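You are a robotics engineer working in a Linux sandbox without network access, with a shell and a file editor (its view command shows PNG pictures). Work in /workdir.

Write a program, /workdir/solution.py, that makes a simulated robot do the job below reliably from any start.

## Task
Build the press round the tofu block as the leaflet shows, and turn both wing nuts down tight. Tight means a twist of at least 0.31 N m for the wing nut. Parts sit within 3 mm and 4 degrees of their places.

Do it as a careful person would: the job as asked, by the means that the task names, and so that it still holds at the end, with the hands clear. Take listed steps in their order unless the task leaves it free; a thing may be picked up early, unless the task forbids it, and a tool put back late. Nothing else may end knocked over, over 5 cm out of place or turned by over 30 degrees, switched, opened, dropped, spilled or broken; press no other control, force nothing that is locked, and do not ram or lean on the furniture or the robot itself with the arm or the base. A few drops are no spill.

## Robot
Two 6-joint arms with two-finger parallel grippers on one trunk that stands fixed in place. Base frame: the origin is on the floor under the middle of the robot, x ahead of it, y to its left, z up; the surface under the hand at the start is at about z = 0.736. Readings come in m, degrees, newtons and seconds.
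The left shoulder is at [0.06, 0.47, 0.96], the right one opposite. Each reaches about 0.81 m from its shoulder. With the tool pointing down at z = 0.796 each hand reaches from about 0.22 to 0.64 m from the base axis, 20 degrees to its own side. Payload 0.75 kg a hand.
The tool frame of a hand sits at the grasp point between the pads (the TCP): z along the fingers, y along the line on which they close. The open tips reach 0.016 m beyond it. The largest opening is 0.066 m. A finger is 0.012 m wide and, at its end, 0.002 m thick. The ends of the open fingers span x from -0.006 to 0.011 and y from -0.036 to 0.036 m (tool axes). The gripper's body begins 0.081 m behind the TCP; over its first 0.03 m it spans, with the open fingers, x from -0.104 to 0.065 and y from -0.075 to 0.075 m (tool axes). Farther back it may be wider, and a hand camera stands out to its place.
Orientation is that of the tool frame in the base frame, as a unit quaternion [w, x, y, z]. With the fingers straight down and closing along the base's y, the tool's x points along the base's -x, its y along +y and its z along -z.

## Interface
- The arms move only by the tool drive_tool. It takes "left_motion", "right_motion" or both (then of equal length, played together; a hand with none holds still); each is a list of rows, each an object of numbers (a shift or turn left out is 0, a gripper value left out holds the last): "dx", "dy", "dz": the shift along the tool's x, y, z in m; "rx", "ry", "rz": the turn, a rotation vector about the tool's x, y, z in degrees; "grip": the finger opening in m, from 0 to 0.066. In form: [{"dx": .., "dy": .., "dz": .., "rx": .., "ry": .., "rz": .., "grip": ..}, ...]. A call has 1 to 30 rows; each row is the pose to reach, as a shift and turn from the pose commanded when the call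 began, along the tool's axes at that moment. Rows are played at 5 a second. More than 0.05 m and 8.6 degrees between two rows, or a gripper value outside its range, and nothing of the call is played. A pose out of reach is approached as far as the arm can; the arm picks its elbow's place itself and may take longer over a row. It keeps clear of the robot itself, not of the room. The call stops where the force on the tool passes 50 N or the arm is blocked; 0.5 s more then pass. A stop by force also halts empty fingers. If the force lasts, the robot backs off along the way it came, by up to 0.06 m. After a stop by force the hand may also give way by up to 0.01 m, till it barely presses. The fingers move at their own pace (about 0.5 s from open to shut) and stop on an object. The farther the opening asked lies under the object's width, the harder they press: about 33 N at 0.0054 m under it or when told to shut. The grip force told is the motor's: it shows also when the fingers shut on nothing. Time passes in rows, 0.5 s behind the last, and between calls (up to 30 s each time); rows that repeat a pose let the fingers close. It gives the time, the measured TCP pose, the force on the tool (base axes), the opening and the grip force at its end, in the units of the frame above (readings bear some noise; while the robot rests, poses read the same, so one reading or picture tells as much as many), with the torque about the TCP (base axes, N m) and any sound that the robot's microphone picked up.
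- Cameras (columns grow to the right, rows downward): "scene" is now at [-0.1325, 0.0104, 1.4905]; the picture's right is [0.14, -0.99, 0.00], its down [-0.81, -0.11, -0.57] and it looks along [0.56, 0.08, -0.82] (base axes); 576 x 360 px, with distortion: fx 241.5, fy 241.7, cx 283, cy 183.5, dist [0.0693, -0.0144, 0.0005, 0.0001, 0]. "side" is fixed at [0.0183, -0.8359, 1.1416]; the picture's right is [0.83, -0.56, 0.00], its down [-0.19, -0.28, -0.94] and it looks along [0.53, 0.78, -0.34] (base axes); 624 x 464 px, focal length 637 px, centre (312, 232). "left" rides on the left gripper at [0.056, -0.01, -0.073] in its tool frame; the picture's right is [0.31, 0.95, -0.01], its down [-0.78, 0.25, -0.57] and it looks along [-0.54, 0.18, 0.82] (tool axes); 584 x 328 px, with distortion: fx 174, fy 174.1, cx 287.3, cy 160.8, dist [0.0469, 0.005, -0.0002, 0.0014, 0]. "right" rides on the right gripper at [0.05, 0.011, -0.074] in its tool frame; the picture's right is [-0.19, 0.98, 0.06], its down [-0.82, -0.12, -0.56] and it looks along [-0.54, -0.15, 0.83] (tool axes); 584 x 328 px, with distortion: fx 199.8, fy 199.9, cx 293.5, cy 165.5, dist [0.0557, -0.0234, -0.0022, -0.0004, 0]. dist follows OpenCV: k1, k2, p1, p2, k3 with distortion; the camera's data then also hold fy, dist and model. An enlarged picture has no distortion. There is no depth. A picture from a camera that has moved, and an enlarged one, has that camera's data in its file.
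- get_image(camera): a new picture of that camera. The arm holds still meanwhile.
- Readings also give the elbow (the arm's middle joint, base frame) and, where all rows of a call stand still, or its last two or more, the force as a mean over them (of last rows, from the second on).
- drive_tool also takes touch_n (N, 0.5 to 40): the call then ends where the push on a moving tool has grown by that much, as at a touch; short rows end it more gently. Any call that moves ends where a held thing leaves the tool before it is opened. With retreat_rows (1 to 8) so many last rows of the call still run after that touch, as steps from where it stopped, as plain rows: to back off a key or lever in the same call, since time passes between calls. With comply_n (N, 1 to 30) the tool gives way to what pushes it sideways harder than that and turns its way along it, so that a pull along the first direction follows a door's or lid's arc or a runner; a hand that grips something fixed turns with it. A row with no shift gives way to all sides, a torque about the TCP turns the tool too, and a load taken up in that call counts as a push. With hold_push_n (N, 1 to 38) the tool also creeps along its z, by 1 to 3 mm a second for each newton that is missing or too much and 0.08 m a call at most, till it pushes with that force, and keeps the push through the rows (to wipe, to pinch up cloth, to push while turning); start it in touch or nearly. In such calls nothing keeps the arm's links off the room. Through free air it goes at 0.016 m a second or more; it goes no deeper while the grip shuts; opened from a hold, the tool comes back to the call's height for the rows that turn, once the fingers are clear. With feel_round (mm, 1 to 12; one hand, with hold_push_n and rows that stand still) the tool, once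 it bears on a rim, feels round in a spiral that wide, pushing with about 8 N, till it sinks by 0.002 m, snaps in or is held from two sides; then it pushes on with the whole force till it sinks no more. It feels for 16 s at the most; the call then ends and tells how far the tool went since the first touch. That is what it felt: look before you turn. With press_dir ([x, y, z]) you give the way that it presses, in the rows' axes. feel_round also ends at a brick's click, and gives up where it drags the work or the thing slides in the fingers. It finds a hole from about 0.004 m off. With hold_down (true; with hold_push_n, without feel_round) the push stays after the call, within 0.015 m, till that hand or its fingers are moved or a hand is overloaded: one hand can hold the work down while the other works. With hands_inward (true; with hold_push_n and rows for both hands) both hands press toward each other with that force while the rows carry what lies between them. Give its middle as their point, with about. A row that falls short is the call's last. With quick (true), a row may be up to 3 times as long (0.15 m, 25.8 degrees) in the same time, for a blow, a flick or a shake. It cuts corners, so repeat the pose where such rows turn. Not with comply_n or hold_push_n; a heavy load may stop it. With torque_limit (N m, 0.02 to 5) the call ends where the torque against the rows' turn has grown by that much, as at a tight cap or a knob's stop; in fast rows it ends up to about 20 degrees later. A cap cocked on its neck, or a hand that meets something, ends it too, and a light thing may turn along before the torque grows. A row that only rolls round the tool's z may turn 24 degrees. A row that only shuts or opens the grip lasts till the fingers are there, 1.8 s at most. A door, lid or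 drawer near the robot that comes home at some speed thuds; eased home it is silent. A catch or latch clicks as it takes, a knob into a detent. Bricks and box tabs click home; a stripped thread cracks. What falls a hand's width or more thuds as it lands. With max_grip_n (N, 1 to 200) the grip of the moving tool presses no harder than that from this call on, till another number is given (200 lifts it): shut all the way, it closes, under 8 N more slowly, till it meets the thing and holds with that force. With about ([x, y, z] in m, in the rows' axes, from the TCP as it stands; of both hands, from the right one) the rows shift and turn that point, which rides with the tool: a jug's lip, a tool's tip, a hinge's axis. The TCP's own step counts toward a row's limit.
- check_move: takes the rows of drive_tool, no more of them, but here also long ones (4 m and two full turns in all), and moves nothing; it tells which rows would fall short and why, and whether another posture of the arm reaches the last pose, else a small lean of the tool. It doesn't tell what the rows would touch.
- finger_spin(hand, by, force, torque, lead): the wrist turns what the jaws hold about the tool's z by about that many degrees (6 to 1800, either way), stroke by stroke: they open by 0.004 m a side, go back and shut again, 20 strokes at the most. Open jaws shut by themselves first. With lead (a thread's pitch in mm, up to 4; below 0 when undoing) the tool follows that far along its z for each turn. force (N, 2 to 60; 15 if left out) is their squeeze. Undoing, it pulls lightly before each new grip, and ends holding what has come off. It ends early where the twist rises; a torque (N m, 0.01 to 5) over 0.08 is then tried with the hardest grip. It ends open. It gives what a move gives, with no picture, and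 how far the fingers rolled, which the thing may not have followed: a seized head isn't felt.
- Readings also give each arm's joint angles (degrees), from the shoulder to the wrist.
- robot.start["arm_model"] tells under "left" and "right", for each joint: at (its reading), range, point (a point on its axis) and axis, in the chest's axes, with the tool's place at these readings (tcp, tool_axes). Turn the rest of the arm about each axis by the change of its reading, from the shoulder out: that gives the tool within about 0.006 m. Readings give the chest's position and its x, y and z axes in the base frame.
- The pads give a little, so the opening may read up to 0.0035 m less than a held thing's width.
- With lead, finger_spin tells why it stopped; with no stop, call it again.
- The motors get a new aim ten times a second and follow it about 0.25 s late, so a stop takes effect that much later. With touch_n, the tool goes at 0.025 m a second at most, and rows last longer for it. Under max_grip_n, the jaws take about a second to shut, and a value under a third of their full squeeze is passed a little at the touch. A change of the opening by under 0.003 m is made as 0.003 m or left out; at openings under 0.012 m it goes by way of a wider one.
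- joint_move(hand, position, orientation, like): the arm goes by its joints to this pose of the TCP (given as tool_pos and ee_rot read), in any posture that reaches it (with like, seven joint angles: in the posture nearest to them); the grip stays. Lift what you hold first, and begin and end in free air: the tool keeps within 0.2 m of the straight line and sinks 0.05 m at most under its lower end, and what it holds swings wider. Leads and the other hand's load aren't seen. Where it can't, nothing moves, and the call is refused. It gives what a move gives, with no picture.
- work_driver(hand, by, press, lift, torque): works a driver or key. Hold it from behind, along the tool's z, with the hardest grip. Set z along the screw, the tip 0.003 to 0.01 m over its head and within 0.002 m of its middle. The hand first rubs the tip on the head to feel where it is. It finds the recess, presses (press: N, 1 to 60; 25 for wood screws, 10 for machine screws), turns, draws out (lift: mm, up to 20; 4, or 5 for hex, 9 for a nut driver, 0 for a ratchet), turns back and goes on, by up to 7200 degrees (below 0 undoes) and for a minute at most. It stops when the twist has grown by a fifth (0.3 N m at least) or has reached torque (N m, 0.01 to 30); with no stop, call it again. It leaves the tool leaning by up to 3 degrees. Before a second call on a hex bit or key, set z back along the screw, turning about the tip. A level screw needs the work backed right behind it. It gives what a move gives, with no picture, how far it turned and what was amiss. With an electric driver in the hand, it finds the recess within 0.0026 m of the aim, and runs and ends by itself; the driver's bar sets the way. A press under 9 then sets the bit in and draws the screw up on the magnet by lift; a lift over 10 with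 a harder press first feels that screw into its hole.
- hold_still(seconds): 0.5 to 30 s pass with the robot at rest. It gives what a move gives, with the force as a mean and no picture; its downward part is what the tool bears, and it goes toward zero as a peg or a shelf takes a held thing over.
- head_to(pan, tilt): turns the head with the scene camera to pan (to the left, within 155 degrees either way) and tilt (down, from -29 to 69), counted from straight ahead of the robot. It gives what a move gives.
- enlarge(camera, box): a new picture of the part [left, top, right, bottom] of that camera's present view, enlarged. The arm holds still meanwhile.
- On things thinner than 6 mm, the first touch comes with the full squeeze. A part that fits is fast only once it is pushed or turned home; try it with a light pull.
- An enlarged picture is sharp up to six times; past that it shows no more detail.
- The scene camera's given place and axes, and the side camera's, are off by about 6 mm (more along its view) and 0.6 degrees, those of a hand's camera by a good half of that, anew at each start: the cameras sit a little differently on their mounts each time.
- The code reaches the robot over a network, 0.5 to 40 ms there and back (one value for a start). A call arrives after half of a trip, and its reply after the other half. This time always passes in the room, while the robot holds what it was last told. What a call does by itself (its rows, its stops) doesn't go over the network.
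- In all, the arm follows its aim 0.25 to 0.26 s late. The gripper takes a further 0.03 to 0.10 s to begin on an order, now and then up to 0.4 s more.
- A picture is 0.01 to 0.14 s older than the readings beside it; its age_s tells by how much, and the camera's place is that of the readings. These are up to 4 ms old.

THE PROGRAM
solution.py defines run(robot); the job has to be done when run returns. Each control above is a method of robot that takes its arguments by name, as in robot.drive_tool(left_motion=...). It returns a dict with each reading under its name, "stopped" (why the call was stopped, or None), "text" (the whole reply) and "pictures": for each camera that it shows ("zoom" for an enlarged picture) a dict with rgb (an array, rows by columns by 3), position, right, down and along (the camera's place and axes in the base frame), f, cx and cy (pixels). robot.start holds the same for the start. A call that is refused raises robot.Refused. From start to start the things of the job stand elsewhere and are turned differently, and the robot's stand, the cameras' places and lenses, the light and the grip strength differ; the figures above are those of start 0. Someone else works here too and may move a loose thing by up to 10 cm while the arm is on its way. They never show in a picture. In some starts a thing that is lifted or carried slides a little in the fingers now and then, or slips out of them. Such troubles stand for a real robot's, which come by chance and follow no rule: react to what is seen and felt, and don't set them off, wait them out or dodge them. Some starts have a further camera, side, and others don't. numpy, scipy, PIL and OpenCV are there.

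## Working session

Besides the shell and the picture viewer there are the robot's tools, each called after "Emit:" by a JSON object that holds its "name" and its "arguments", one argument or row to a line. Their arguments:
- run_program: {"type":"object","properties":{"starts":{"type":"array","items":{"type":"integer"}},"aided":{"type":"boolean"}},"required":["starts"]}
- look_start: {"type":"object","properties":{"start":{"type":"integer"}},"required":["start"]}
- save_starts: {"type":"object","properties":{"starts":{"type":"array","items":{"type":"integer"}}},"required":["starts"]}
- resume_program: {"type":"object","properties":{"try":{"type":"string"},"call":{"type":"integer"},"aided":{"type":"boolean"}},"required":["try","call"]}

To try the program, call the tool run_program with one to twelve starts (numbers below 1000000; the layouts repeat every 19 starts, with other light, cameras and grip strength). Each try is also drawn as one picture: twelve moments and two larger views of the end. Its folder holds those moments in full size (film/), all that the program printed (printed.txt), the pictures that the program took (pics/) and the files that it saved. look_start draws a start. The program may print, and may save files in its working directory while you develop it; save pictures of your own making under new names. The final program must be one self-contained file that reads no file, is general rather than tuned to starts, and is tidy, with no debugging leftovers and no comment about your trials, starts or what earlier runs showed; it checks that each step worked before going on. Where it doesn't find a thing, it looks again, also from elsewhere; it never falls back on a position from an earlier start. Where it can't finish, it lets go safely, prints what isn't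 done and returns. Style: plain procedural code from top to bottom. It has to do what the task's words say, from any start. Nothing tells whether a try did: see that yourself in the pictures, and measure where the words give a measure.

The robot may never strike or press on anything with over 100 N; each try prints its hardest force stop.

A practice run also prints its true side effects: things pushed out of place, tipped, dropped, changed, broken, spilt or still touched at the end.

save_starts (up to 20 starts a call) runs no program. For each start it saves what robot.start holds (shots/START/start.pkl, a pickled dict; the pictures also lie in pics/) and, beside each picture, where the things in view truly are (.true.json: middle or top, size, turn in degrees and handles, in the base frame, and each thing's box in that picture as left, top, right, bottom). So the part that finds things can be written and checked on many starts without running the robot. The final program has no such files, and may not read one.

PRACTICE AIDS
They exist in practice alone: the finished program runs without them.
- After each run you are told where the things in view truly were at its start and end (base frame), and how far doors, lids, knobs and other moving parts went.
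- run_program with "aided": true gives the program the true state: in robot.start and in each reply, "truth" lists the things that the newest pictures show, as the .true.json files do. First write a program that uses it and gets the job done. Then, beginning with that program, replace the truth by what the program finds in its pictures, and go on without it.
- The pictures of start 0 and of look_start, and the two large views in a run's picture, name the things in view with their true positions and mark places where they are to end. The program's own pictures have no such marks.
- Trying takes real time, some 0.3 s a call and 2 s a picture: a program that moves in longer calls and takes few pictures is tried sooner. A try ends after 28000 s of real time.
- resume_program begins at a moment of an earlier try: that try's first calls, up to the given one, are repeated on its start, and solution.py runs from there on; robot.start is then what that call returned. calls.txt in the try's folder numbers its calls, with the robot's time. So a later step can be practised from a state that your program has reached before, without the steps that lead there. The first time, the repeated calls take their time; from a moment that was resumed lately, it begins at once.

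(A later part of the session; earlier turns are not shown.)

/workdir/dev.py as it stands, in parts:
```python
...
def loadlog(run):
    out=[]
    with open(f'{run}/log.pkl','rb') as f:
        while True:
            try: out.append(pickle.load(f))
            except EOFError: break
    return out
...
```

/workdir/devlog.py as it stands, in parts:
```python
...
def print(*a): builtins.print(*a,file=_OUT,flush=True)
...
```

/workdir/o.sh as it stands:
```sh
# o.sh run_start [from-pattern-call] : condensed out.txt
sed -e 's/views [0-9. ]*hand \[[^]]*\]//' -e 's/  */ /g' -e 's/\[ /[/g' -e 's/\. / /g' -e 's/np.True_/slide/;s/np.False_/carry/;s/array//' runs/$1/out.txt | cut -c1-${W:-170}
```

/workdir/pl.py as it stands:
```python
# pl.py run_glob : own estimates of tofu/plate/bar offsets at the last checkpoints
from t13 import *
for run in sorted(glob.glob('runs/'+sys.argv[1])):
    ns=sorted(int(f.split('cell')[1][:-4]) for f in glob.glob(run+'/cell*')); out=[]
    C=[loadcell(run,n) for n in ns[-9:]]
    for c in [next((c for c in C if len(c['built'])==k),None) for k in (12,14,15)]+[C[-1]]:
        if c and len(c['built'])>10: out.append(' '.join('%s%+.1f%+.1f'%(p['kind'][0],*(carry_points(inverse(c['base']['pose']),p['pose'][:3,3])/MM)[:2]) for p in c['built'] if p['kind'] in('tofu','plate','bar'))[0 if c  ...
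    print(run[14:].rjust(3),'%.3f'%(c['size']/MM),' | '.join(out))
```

```bash
cd /workdir; for s in 76 83 84; do echo == $s; grep -E "^M" runs/031_start$s/out.txt | grep -v rest| cut -c3-120 | sed -e 's/base//;s/tofu/t/;s/plate/p/;s/bar/b/' | tail -11; done
```

```text
== 76
built3 t507  361.0 -37.1 89.8 t 1.12 -0.03 p 0.31 0.38 b -0.63 -0.38 h 0.0
built4 t588  360.9 -37.1 89.8 t 1.11 -0.01 p 0.26 0.36 b -0.60 -0.40 h 0.0
built5 t663  360.9 -37.0 89.8 t 1.12 -0.07 p 1.44 1.99 b 0.66 1.44 h 0.0
built6 t750  359.9 -37.6 89.2 t 1.06 -0.07 p 1.12 2.00 b 0.38 1.43 h 5.7
built7 t922  361.4 -37.1 89.1 t 1.02 -0.15 p 1.05 1.89 b 0.29 1.32 h 5.6
slow0_roll0 t960  361.2 -37.3 88.7 t 1.18 -0.15 p 1.23 1.89 b 0.46 1.21 h 5.4
slow1_roll0 t976  361.0 -37.2 88.7 t 1.19 -0.17 p 1.23 1.89 b 0.50 1.17 h 5.4
slow0_roll0 t986  361.7 -38.2 88.0 t 1.31 -0.20 p 1.40 1.85 b 0.63 1.14 h 5.5
== 83
built3 t1027  364.2 -33.7 89.3 t 0.79 0.02 p 1.47 -0.08 b -0.62 1.10 h 0.0
built4 t1102  364.2 -33.7 89.3 t 0.79 0.04 p 1.46 -0.10 b -0.55 1.05 h 0.0
built5 t1167  364.2 -33.7 89.3 t 0.77 0.06 p 1.42 -0.04 b -0.66 1.23 h 0.0
built6 t1241  364.2 -35.2 88.3 t 0.81 0.53 p 1.45 0.08 b 0.43 0.20 h 7.8
built7 t1386  368.9 -34.1 91.1 t 0.69 0.56 p 1.37 0.15 b 0.39 0.26 h 8.1
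slow0_roll0 t1430  368.8 -34.3 91.0 t 0.73 0.58 p 1.40 0.16 b 0.44 0.24 h 8.0
slow1_roll0 t1453  368.7 -34.1 91.2 t 0.77 0.57 p 1.46 0.15 b 0.49 0.17 h 8.0
== 84
built3 t488  353.1 -23.6 89.3 t 0.11 0.66 p -1.02 -0.22 b -0.09 -0.00 h 0.0
built4 t567  353.1 -23.5 89.4 t 0.08 0.69 p -1.05 -0.27 b -0.12 0.03 h 0.0
built5 t645  352.9 -24.2 89.8 t 0.16 0.69 p -1.09 -0.11 b 0.27 0.11 h 0.0
built6 t729  352.3 -24.8 89.4 t 0.07 0.76 p -1.25 -0.06 b 0.21 0.15 h 5.3
built7 t872  351.9 -24.1 89.7 t 0.09 0.80 p -0.86 -0.07 b 0.39 0.12 h 5.3
slow0_roll0 t908  351.9 -24.4 89.5 t 0.22 0.86 p -0.76 -0.02 b 0.51 0.39 h 5.3
slow1_roll0 t929  352.0 -24.5 89.5 t 0.20 0.86 p -0.84 0.02 b 0.43 0.38 h 5.3
slow0_roll0 t937  352.1 -24.9 89.2 t 0.10 1.12 p -0.96 0.30 b 0.32 0.66 h 5.4
slow1_roll0 t965  352.1 -24.7 89.3 t 0.09 1.11 p -0.90 0.24 b 0.38 0.66 h 5.4
```

```bash
cd /workdir; cat > nh.py <<'E'
# nh.py run starts : nut height estimates minus truth per side
import sys,re,numpy as np,pickle,glob
from dev import loadlog
for st in sys.argv[2:]:
    run='runs/%s_start%s'%(sys.argv[1],st); L={r['n']:r for n,k,r in loadlog(run)}; size=pickle.load(open(glob.glob(run+'/cell*')[0],'rb'))['size']
    E={'left':[],'right':[]}; H={'left':[],'right':[]}
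    for l in open(run+'/out.txt'):
        m=re.match(r'\s+\[(\d+)\] look',l)
        if m: n=int(m[1])
        m=re.match(r'\s+NUT h (\S+) (\w+)',l)
        if m:
            T=sum((L[i].get('truth') or [] for i in(n,n-1,n-2)),[]); b=[t for t in T if t['name']=='press base'][0]
            t=[t for t in T if t['name']=='wing nut' and (t['centre'][1]>b['centre'][1])==(m[2]=='left') and t['centre'][2]>b['centre'][2]]
            if t:
                h=(t[0]['foot_top_z'][0]+t[0]['foot_top_z'][1]+t[0]['centre'][2])/3-9.9*size-b['foot_top_z'][0]-128*size; h*=1e3
                E[m[2]].append(float(m[1])-h); H[m[2]].append(h)
    k=min(len(H['left']),len(H['right']))
    print(st,*['%s %.2f+-%.2f'%(s,np.mean(e),np.std(e)) for s,e in E.items()])
    for s in H: print('    ',s[0],*['%.1f'%h for h in H[s][1:]])
E
python nh.py 030 0 1 23 57 58 60 61 62 64 65
```

```text
0 left 0.01+-0.26 right -0.32+-0.52
     l 6.1 6.1 5.5 4.8 4.1 3.5 2.8 2.1 1.5 0.8 0.1 -0.2 -0.2 -0.2 -0.2 -0.2 0.5 0.5 0.5 0.5 0.5
     r 6.1 5.5 5.5 4.8 4.1 4.1 3.5 2.8 2.1 1.5 0.8 0.5 0.5 0.5 0.5 -0.2 0.5 0.5 0.5 0.5 0.5 0.5
1 left 0.20+-0.28 right 0.03+-0.53
     l 8.0 8.0 8.0 7.0 6.7 6.7 6.0 6.0 5.0 4.7 4.0 3.0 2.4 2.0 2.0 1.0 0.4 0.0 0.0 -1.0 -1.6 -1.6 -2.0 -2.0 -2.0 -2.0 -2.0 -2.0 -2.0 -2.0 -2.0
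     r 8.0 7.0 7.0 6.7 6.7 6.0 6.0 5.0 5.0 4.7 4.0 3.0 2.7 2.7 2.0 1.0 0.7 0.7 0.0 -1.0 -1.0 -1.6 -2.0 -2.0 -2.0 -2.0 -2.0 -2.0 -2.0 -2.0 -2.0 -2.0
23 left 0.51+-0.31 right -0.15+-0.33
     l 6.8 6.4 6.1 5.4 4.4 4.1 4.1 3.4 2.4 2.4 2.1 2.1 1.4 0.4 0.1 -0.6 -1.6 -1.9 -1.9 -1.9 -1.9 -1.9 -1.9 -1.9 -1.9 -1.9 -1.9 -1.6 -1.6 -1.6 -1.6
     r 7.1 6.4 6.4 5.4 5.1 5.1 4.4 3.4 3.4 3.1 3.1 2.4 2.4 1.4 1.1 0.4 -0.6 -0.9 -0.9 -0.9 -0.9 -0.9 -0.9 -0.9 -1.2 -1.2 -1.2 -1.2 -1.2 -1.2 -1.2 -1.2 -1.2 -1.2
57 left -0.17+-0.26 right -0.52+-0.36
     l 6.0 6.0 5.3 4.6 4.0 3.3 2.6 2.0 1.3 1.0 0.3 0.3 -0.4 -0.7 -0.7 -0.7 0.6 0.6 0.6 0.6 0.6
     r 6.3 5.6 5.0 5.0 4.3 3.6 3.0 2.3 1.6 1.0 1.0 0.6 -0.0 -0.0 -0.0 0.6 0.6 0.6 0.6 0.6 0.6
58 left 0.15+-0.74 right -0.37+-0.34
     l 8.4 8.4 7.4 6.7 6.4 5.4 4.7 4.1 3.4 2.7 2.1 1.4 0.4 0.1 -0.6 -0.6 -1.6 -1.6 -1.6 -1.6 -1.6 -1.6 -1.6 -1.6 -1.6
     r 8.4 7.4 7.1 7.1 6.4 5.4 5.1 4.4 3.4 3.1 2.4 1.4 1.1 0.4 0.4 -0.6 -0.9 -0.9 -0.9 -1.6 -1.6 -1.6 -1.6 -1.6 -1.6
60 left 0.91+-0.22 right 0.99+-0.57
     l 8.1 7.8 7.1 6.5 6.1 5.1 5.1 4.8 4.8 4.1 3.5 2.8 2.1 1.5 0.8 0.1 -0.5 -0.9 -0.9 -0.9 -0.9 -0.9 -0.9 -0.9 -0.9 -0.9 -0.9 -0.9
     r 7.5 7.1 7.1 6.1 5.8 5.8 5.1 5.1 4.5 4.5 3.8 3.1 2.5 1.8 1.1 0.5 -0.2 -0.5 -0.5 -0.5 -0.5 -0.5 -0.9 -0.9 -0.9 -0.9 -0.9 -0.9 -0.9 -0.9
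61 left 0.36+-0.44 right 0.60+-0.43
     l 6.5 6.5 6.5 6.1 5.8 5.1 4.1 3.8 3.1 2.1 1.8 1.1 1.1 0.1 0.1 -0.2 -0.2 -0.2 -0.2 -0.2 -0.2 -0.2 -0.2 -0.2
     r 7.1 6.5 5.8 5.1 5.1 4.8 3.8 3.1 2.8 1.8 1.1 1.1 0.8 0.8 -0.2 -0.2 -0.2 -0.2 -0.2 -0.2 -0.2 -0.2 -0.2 -0.2 -0.2
62 left -0.31+-0.31 right -0.64+-0.30
     l 7.5 7.5 7.2 6.5 5.5 5.5 4.5 3.9 3.5 2.5 2.2 1.5 0.5 0.5 -0.5 -1.1 -1.5 -1.5 -1.5 -1.5 -1.5 -1.5 -1.5 -1.5 -1.5
     r 7.5 6.5 6.5 6.5 5.5 5.5 4.9 4.5 3.5 3.2 2.5 1.5 1.5 0.5 -0.5 -0.5 -0.8 -0.8 -0.8 -0.8 -1.1 -1.1 -1.1 -1.1 -1.1 -1.1
64 left -0.15+-0.14 right 0.17+-0.37
     l 8.6 8.6 8.6 8.3 7.6 6.9 6.3 5.6 4.9 4.6 3.9 3.3 2.6 1.9 1.9 1.3 0.6 -0.1 -0.1 0.3 0.3 0.3 0.3 0.3 0.3
     r 8.9 8.6 7.9 7.3 7.3 6.6 5.9 5.3 4.6 3.9 3.3 2.6 1.9 1.9 1.6 0.9 0.3 -0.4 -0.4 -0.1 -0.1 -0.1 -0.1 -0.1 -0.1
65 left -0.45+-0.33 right -0.17+-0.57
     l 6.4 6.4 5.4 5.4 4.4 4.4 4.4 3.4 2.4 2.4 1.4 0.7 0.4 0.4 0.4 0.4 0.4 0.4 0.4 0.4
     r 6.4 6.4 5.4 5.4 4.4 4.4 3.4 3.4 3.4 2.4 1.4 1.4 0.4 0.4 0.4 0.4 0.4 0.4 0.4 0.4
```

```bash
cd /workdir; W=135 ./o.sh 030_start6 | sed -n '/PLAN wide end/,$p' | grep -v -E "centre|opened|checkpoint" | awk '/sink/{s=$0; next} {if(s) print s; s=""; print}' | head -75
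```

```text
PLAN wide end 1.1 right at [-47 0 26.] tilt 0 lean 0 w12 o38 
 [251] look wide end m 0.96/137 moved [0.1 0 0 0 0 0 ]
 sink 0.3 [-0.1 -0.2 1.1 -0.2 -0 0.2]
 pick miss [0.1 0.2 -1.1 0.2 0 -0.2] opening 11.2 of 11.947762990327245
 [260] look wide end m 0.98/139 moved [-0.7 -0.1 0.6 -0 -0.5 -0.4]
 aim (-67, 0, 22, 90) 0.0
 [263] look wide end m 0.95/158 moved [0.1 0.1 0.4 -0.1 0.2 0.1]
 [266] look wide end m 0.93/157 moved [0.1 -0 0.1 -0.1 -0.8 0.1]
 sink 5.0 [0.8 -0.7 8.7 -0.7 0.6 0 ]
 rub [0.8 -0.5 8.7 -0.6 0.6 -0 ]
 sink 5.3 [-0.3 0.3 8.4 -0.4 0.7 0.2]
 rub [-0.1 0.5 8.5 -0.5 0.6 0.2]
 sink 4.3 [0.2 0.7 8.4 -0.5 0.6 0 ]
 rub [0.3 0.8 8.4 -0.5 0.6 0 ]
 sink 4.6 [0.7 1 8.6 0 0.1 0.1]
 rub [-0.8 -0.7 8.7 -0.3 0.4 0.1]
 sink 5.3 [-0.5 0.3 8.6 0.1 -0.1 -0.1]
 rub [0.8 0.2 8.6 0.2 0 -0.1]
 sink 4.6 [0.8 0.4 8.4 0.2 0.4 0.1]
 rub [-0.3 0.5 8.4 0.3 0.4 0.1]
 sink -0.8 [-0.7 0.8 2.8 -0.1 0.5 0 ]
 rub [-0.6 0.8 2.8 -0.1 0.5 0 ]
 sink -0.1 [-0.2 0.5 3 -0.4 0.3 0.1]
 rub [-0.2 0.5 3 -0.5 0.3 -0.1]
 sink -1.4 [-0.8 0 2.7 -0.6 0.4 0.2]
 rub [-0.8 0.1 2.7 -0.6 0.4 0.2]
 sink 0.0 [-0.1 0.5 2.9 -0.5 0.2 0.2]
 rub [0 0.5 2.9 -0.4 0.2 0.2]
 sink 0.1 [-0.4 0.3 3.2 -0.7 0.1 0.1]
 rub [-0 0.2 3.2 -0.7 0.4 0 ]
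 sink 1.6 [0.7 1 5.2 0 0.1 0.1]
 rub [-1.1 -1 4.7 -0.4 0.1 0.2]
 sink -0.9 [0 0.3 3 0.1 -0.1 0.3]
 rub [-0.2 0.7 2.8 -0.1 0 0.3]
 sink -1.0 [-0.5 0.4 2.8 -0.6 -0 0.3]
 rub [-0.4 -0.7 2.8 -0.6 -0.1 0.3]
 [370] look wide end m 0.92/151 moved [-0.4 0.1 0.3 -0.3 -0.1 0.1]
 [375] look wide end m 0.96/159 moved [-0.2 0.1 0.1 0 0.5 0 ]
 sink -0.6 [0.1 0.5 3.4 -0.7 0.7 0.1]
 rub [0.1 0.5 3.4 -0.7 0.7 0.1]
 sink -0.9 [1 1.2 3.5 -0.4 0.4 -0 ]
 rub [1 1.1 3.5 -0.4 0.4 -0 ]
 sink 0.2 [0.9 1.3 3.4 -0.5 0.5 -0 ]
 rub [0.9 1.3 3.4 -0.6 0.5 0.1]
 sink 2.4 [0.9 1.3 5.7 -0 -0.1 0.1]
 rub [-1.5 -1.2 5.3 -0.7 0.5 0.1]
 sink -0.5 [-0.4 0.9 3.6 -0.3 -0.2 0.1]
 rub [0.9 0.9 3.5 -0.2 -0.2 0.1]
 sink -1.2 [0.9 0.9 3.4 -0.1 0 0.1]
 rub [-0.3 1 3.4 -0.1 0 0.1]
 sink 0.1 [0.5 0.4 3.6 -0 -0.1 0.1]
 rub [0.6 1.7 3.6 -0.1 -0.1 0.2]
 sink -0.9 [0.8 1 3.3 -0.5 -0.1 0.1]
 rub [0.8 -0.2 3.3 -0.5 -0.1 0.1]
Trouble: the wide end does not go into its place.
 [443] look wide end m 0.94/155 moved [-0.4 0.2 0.6 -0.2 0.4 -0 ]
 spot 2.5257847019670745 True [330 -175 -0.] [180 0 0.]
 [446] look wide end m 0.98/154 moved [0.4 -0.1 -0.7 0 -0.2 -0 ]
 sink -2.2 [0.5 -0.4 2.1 0.2 -0.1 -0.2]
 review dish 0.80 [6.8 -2.8 -0.2]
 near wide end 0.98/422 [331 -175.3 19.9] [179.9 0 0 ]
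 [473] NEAR wide end [332 -176 755.9] True
 DOUBT narrow side 0.438888194869398 110
Trouble: the narrow side has left its place.
 review dish 0.79 [1 -1.1 0.8]
 near narrow side 1.00/12 [399 -28 10.] [89.8 0 0 ]
 [491] NEAR narrow side [396 -68 742.] True
CLEAR narrow side 0.9 right at [79 -0 12.] tilt 0 lean 0 w11 o19
 [496] look narrow side m 0.45/202 moved [0.3 0.3 -0.7 -0.1 -1.4 -0.3]
 [496] look narrow side m 0.65/183 moved [4.3 0.4 -6.2 -4 -1.9 -3.1]
 [496] look narrow side m 0.36/182 moved [-0.2 -1 0.4 -1 -5.3 -1.2]
 [496] look narrow side m 0.44/209 moved [-2.1 2.6 3 -3.5 -3.8 -3 ]
Trouble: the narrow side is not where it was.
 review dish 0.78 [0.4 -0.4 0.2]
 near narrow side 1.00/12 [399 -28 10.] [89.8 0 0 ]
```

```bash
cd /workdir && ls && wc src/*.py
```

```text
ba.py
build.py
cr.py
d1.py
dev.py
devlog.py
ed.py
f.py
jd.py
jl.py
lint.py
lr.py
m.py
mont.py
n.py
nh.py
nl.sh
o.sh
p.py
pics
pl.py
runs
s.py
shots
sim.py
solution.py
src
start0
t1.py
t10.py
t11.py
t12.py
t13.py
t14.py
t15.py
t16.py
t17.py
t2.py
t3.py
t4.py
t5.py
t6.py
t7.py
t8.py
t9.py
tr.py
tz.py
which.py
x1.py
   104    340   2507 src/a_geometry.py
   237   1676  12426 src/b_shapes.py
   303   1954  16348 src/c_vision.py
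   126    875   6980 src/d_search.py
    99    621   4608 src/e_kinematics.py
   210   1360  10877 src/f_motion.py
   404   2335  19573 src/g_look.py
   359   2793  20927 src/h_plan.py
   177   1085   8748 src/i_steps.py
    64    376   3091 src/j_base.py
   260   1676  13216 src/k_build.py
   208   1187   9177 src/l_nuts.py
   117    575   4737 src/n_run.py
  2668  16853 133215 total
```

```bash
cd /workdir && cat src/l_nuts.py src/n_run.py
```

```text
# ---------------------------------------------------------------- the wing nuts
# Both nuts are run down together by their wing tips, for under a slanting bar the tofu and the plate creep aside.
# That grip slips before a nut is tight, so in the end the fingers' edges push the wings round.

TIGHT, WRIST_FRICTION = 0.31, 0.1
WANTED_TWIST = 1.5 * TIGHT + WRIST_FRICTION
PITCH, NEARLY_DOWN = 1.25 * MM, 0.9 * MM


def built_nuts(cell):
    return [part for part in cell["built"] if part["kind"] == "nut"]


def nut_height(cell, nut):
    return (nut["pose"] - place_pose(cell, nut["place"]))[2, 3]


def heading_of(joints):
    return joints[5] - joints[0]


def wing_grip(nut):
    return nut["pose"] @ level_pose(Z * (TIP + 5) * MM, 90 * DEG) @ turn(Y * np.pi)


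def wing_heading(nut, near=-12 * DEG):
    """The heading, near the given one, at which the hand closes on the wing tips."""
    return near + wrap(heading_of(joints_for(nut["arm"], wing_grip(nut))) - near, np.pi)


def round_nut(nut, heading):
    return wing_grip(nut) @ turn(Z * (heading - heading_of(joints_for(nut["arm"], wing_grip(nut)))))


def note_turn(nut, angle):
    nut["pose"] = nut["pose"] @ level_pose(-Z * PITCH * angle / (2 * np.pi), -angle)


def roll_hands(cell, nuts, heading, pace=16 * DEG, **options):
    """Rolls the nuts' hands to that heading; a nut that is held turns along. Tells whether they got there."""
    arms = [nut["arm"] for nut in nuts]
    before = [arm["joints"][5] for arm in arms]
    turns = [(heading - heading_of(arm["command"])) * np.eye(6)[5] for arm in arms]
    shares = np.linspace(0, 1, int(np.abs(turns).max() / pace) + 2)[1:, None]
    try:
        play(cell, [(arm, arm["command"] + shares * whole) for arm, whole in zip(arms, turns)], **options)
        arrived = True
    except Failed:
        arrived = False
    for nut, arm, first in zip(nuts, arms, before):
        note_turn(nut, (arm["joints"][5] - first) * (arm["grip"] == 0))
    return arrived


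def start_nut(cell, arm, aim):
    """Sets the nut on the tip of its rod and turns it nearly once round. Tells whether it then resists a light pull."""
    nut, middle = arm["held"], [arm["hold"][:3, 3]]
    nut.update(place=aim["place"], arm=arm, seated=False, resisted=0)
    headings = heading_of(arm["command"]) + np.linspace(0, HIGHEST[5] - arm["command"][5], 5)
    for heading in [*headings[1:], None]:
        seat = level_pose(place_pose(cell, nut["place"])[:3, 3], yaw_of(hand_pose(arm) @ arm["hold"]))
        goal = seat @ inverse(arm["hold"])
        if heading is not None:
            print('   start', sink(cell, arm, goal, middle, 5 * MM) / MM)
            steer(cell, arm, goal, middle, 0)
            roll_hands(cell, [nut], heading, 8 * DEG)
    height = height_over(arm, goal, middle)
    step_to(cell, arm, shift(Z * (height + 6 * MM)) @ goal, middle, False)
    see_load(cell, arm, 2)
    print('   PULL %.1f %.1f seen %.1f' % (height / MM, height_over(arm, goal, middle) / MM, nut_height(cell, nut) / MM), cell['robot'].last[arm['side'] + '_contact_force'])
    if nut_height(cell, nut) > 10.3 * cell["size"]:
        step_to(cell, arm, shift(Z * 0.02) @ goal, middle)
        roll_hands(cell, [nut], headings[0])
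        return False
    step_to(cell, arm, shift(Z * (height + MM)) @ goal, middle, False)
    set_grip(cell, arm, OPEN)
    arm["held"] = None
    look_at_nut(cell, nut)
    rise(cell, arm)
    return True


def look_at_nut(cell, nut, trust=1.0):
    """Sees how the nut is turned, and corrects its height by that share of what shows."""
    axis, height = place_pose(cell, nut["place"])[:2, 3], nut["pose"][2, 3]
    for yaw in yaw_of(nut["pose"]) + np.r_[0, 45, -45, 90] * DEG:
        nut["pose"] = level_pose(np.r_[axis, height], yaw)
        if look(cell, nut["arm"], nut, [0.3 * MM, 0.3 * MM, 1.5 * MM, 0, 0, 6 * DEG]) and nut["match"] > 0.72:
            print('   NUT h %.2f' % (nut_height(cell, nut) / MM), nut['arm']['side'], 'base', cell["base"]["pose"][:2, 3] / MM, '%.1f' % (yaw_of(cell["base"]["pose"]) / DEG))
            nut["pose"] = shift(Z * (1 - trust) * (height - nut["pose"][2, 3])) @ nut["pose"]
            return
    raise Failed("a nut is not seen on its rod")


def centre_on(cell, nut):
    arm = nut["arm"]
    goal, tips = round_nut(nut, heading_of(arm["joints"])), [Z * 0.01]
    if abs(height_over(arm, goal, tips)) > MM or abs(level_misses(arm, goal, tips)).max() > 2 * MM:
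        line_up(cell, arm, goal, tips, 0.7 * MM, False)
    else:
        centre(cell, arm, goal, tips, 0.7 * MM, 0.5)


def reach_nut(cell, nut):
    arm = nut["arm"]
    arm["grip"] = OPEN
    travel(cell, arm, joints_for(arm, shift(Z * HOVER) @ round_nut(nut, 0)))
    look_at_nut(cell, nut)
    line_up(cell, arm, shift(Z * 4 * MM) @ round_nut(nut, 0), [FINGERTIP], 2 * MM)
    centre_on(cell, nut)


def hold_press(cell, nut):
    """Holds the press still by the hub of this nut, with the hand's bracket turned away from the other hand."""
    away = -45 * DEG * np.sign(nut["arm"]["shoulder"][1])
    roll_hands(cell, [nut], np.clip(wing_heading(nut, away + 90 * DEG) - 90 * DEG, away - 60 * DEG, away + 60 * DEG))
    centre_on(cell, nut)
    set_grip(cell, nut["arm"], 13.5 * cell["size"])


def open_hands(cell):
    for arm in cell["arms"]:
        arm["grip"] = OPEN
    play(cell, [(arm, [arm["command"]] * 3) for arm in cell["arms"]])


def turn_nuts(cell, nuts):
    """Turns the free nuts by up to half a turn, slowly where they may seat. One that is lower waits for the other."""
    free = [nut for nut in nuts if not nut["seated"]]
    highest = max(nut_height(cell, nut) for nut in free)
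    turning = sorted((nut for nut in free if nut_height(cell, nut) > highest - 0.3 * PITCH), key=wing_heading)
    print('  STROKE t%.0f' % cell['robot'].last['time'], *['%.2f%s' % (nut_height(cell, n) / MM, '*' * among(n, turning)) for n in nuts])
    for nut in nuts:
        if not among(nut, turning):
            hold_press(cell, nut)
    roll_hands(cell, turning, wing_heading(turning[0]))
    for nut in turning:
        centre_on(cell, nut)
    pace, limit = (5 * DEG, 0.16) if highest < NEARLY_DOWN + 0.15 * PITCH else (16 * DEG, 0.3)
    for nut, heading in zip(turning, [wing_heading(nut) for nut in turning[1:]] + [90 * DEG]):
        set_grip(cell, nut["arm"], 0)
        if abs(nut["arm"]["opening"] - WING_SPAN * cell["size"]) > 5 * MM:
            raise Failed("the fingers missed a nut's wings")
        if not roll_hands(cell, turning, max(heading, heading_of(nut["arm"]["command"])), pace, torque_limit=limit):
            for stopped in turning:
                stopped["seated"] = True
            break
    open_hands(cell)


def push_wings(cell, nut, last):
    """Rolls on in small steps, beyond that heading only while the nut resists. Tells whether the twist was reached."""
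    arm = nut["arm"]
    log = []
    for _ in range(90):
        resists = -arm["twist"] > 1.5 * WRIST_FRICTION
        if -arm["twist"] > WANTED_TWIST or heading_of(arm["command"]) > last and not resists:
            break
        roll_hands(cell, [nut], heading_of(arm["command"]) + (0.5 if resists else 1) * DEG)
        log.append('%.1f:%.2f' % ((heading_of(arm["joints"]) - last) / DEG + 12, -arm["twist"]))
    print('   WIND', arm['side'], 't%.0f' % cell['robot'].last['time'], *log)
    return -arm["twist"] > WANTED_TWIST


def push_tight(cell, nut, other):
    """Pushes the wings of a seated nut round, and counts how often in a row it has resisted the wanted twist."""
    arm, base = nut["arm"], cell["base"]
    before = inverse(base["pose"]) @ nut["pose"]
    hold_press(cell, other)
    touch = wing_heading(nut, 20 * DEG - arm["joints"][0]) - 40 * DEG
    roll_hands(cell, [nut], touch - 7 * DEG)
    centre_on(cell, nut)
    set_grip(cell, arm, 24 * cell["size"])
    nut["seated"] = push_wings(cell, nut, touch + 12 * DEG)
    note_turn(nut, heading_of(arm["joints"]) - touch)
    roll_hands(cell, [nut], heading_of(arm["command"]) - 5 * DEG)
    open_hands(cell)
    roll_hands(cell, [nut], 0)
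    look(cell, arm, base, [3 * MM, 3 * MM, 0, 0, 0, 2 * DEG])
    look_at_nut(cell, nut, 0.4)
    if abs(wrap(yaw_of(inverse(base["pose"] @ before) @ nut["pose"]), np.pi)) > 7 * DEG:
        nut["resisted"], other["resisted"] = 0, min(other["resisted"], 1)
    nut["resisted"] += nut["seated"]
    print('   PUSHED', arm['side'], '%.0f' % (yaw_of(inverse(base["pose"] @ before) @ nut["pose"]) / -DEG), nut['resisted'])


def tighten_nuts(cell):
    """Runs the nuts down and tightens them in turn, till each has resisted twice without moving on."""
    inspect(cell)
    nuts = built_nuts(cell)
    for nut in nuts:
        reach_nut(cell, nut)
    for _ in range(40):
        nut, other = sorted(nuts, key=lambda nut: (nut["resisted"], not nut["seated"]))
        if nut["resisted"] > 1:
            for nut in nuts:
                rise(cell, nut["arm"])
            inspect(cell)
            return
        if nut["seated"]:
            push_tight(cell, nut, other)
        else:
            turn_nuts(cell, nuts)
        for nut in nuts:
            look_at_nut(cell, nut, 0.4)
    raise Failed("the nuts don't get tight")


# ---------------------------------------------------------------- the whole job

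def dish_offset(cell):
    """How far the dish was slid and turned, as a share of what is allowed."""
    offsets = [offset_from(dish["pose"], dish["home"]) for dish in parts_of(cell, "dish") if "home" in dish]
    return max((max(length(offset[:2]) / 0.05, abs(offset[5]) / (30 * DEG)) for offset in offsets), default=0)


def return_dish(cell):
    cell["dish moves"] += 1
    review(cell)
    dish = parts_of(cell, "dish")[0]
    home = turned_like(dish["home"], dish["pose"])
    x, y, yaw = combinations(*[(-1, -0.5, 0, 0.5, 1)] * 3)
    spots = np.array([twist(offset, home[:3, 3]) @ home for offset in np.c_[x, y, 0 * x, np.outer(yaw, Z) * 12] * 0.02])
    costs = np.where(gaps(dish["shape"], spots, obstacles(cell, dish)) > 4 * MM, x ** 2 + y ** 2 + yaw ** 2, np.inf)
    plan = staging_plan(cell, [dish], spots @ inverse(dish["pose"]), costs)
    if not np.isfinite(plan["cost"]):
        raise Failed("the dish can't be put back")
    print('DISH', plan['cost'], gd(plan['grip']), difference(plan['spot'], home) / U6)
    stage(cell, plan)


def steps_left(cell):
    """What is not done yet, in its order."""
    done = {"survey": cell["fixtures"], "base": cell["pulled"], **{kind: not free_places(cell, kind) for kind in STEPS},
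            "dish": dish_offset(cell) < 0.72 or cell["dish moves"] > 2,
            "tightening": sum(nut["resisted"] > 1 for nut in built_nuts(cell)) == 2}
    return [step for step in done if not done[step]]


def do_step(cell, step, failures):
    if step == "survey":
        survey(cell, (0, 12, -12)[failures % 3])
    elif step == "base":
        pull_base(cell)
    elif step == "dish":
        return_dish(cell)
    elif step == "tightening":
        tighten_nuts(cell)
    else:
        build_in(cell, step)


def free_hand(cell, arm):
    """Stands the load somewhere safe if there still is one, and opens the fingers."""
    part = arm["held"]
    if part and not among(part, cell["built"]) and part["kind"] != "dish":
        set_grip(cell, arm, 0, grip_force(part))
        if arm["opening"] < 2 * MM:
            arm["held"] = None
        else:
            move_straight(cell, arm, shift(Z * 0.02) @ hand_pose(arm), 5 * MM)
            see_load(cell, arm, 3)
            put_away(cell, arm, part["pose"])
    if any(length(centre_of(nut) - hand_pose(arm)[:3, 3]) < 0.025 for nut in built_nuts(cell)):
        set_grip(cell, arm, OPEN)
        rise(cell, arm)
    elif arm["held"] or arm["grip"] == 0:
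        let_go(cell, arm)


def recover(cell):
    """Frees the hands and looks at everything anew. The part that was last handled is searched for afresh."""
    for arm in cell["arms"]:
        free_hand(cell, arm)
    for part, pose in cell.pop("last grips", ()):
        cell["failed grips"].append((part["kind"], pose))
        if part["kind"] != "dish" and not among(part, cell["built"]):
            forget_part(cell, part)
    review(cell)
    inspect(cell)


def withdraw(cell, arm):
    """Frees the hand and takes it away from the work."""
    for _ in range(3):
        try:
            free_hand(cell, arm)
            park(cell, *(other for other in cell["arms"] if other is not arm))
            return
        except (Failed, cell["robot"].Refused) as trouble:
            print(f"Trouble in letting go: {trouble}.")


def report(cell):
    faults = steps_left(cell) + [f"the {part['kind']} is {astray(cell, part, 0) / MM:.0f} mm off its place"
                                 for part in cell["built"] if astray(cell, part, 0) > 3 * MM]
    faults += ["the dish is not back in its place"] * int(dish_offset(cell) > 1)
    print(f"Not done: {', '.join(faults)}." if faults else "The press is built and both nuts are tight.")


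def new_cell(robot):
    """All that is known about the robot and the things on the table."""
    return {"robot": robot, "arms": [new_arm(robot.start, side) for side in SIDES], "parts": [], "built": [],
            "fixtures": [], "failed grips": [], "pulled": False, "rebuilt": False, "dish moves": 0}


def run(robot):
    """Does step after step. Where one fails, it frees the hands, looks at everything anew and goes on from there."""
    cell, failures = new_cell(robot), 0
    for _ in range(70):
        try:
            if failures and "survey" not in steps_left(cell):
                recover(cell)
            do_step(cell, steps_left(cell)[0], failures)
            failures = 0
        except (Failed, robot.Refused) as trouble:
            print(f"Trouble: {trouble}.")
            failures += 1
        if failures > 5 or not steps_left(cell):
            break
    for arm in cell["arms"]:
        withdraw(cell, arm)
    report(cell)
```

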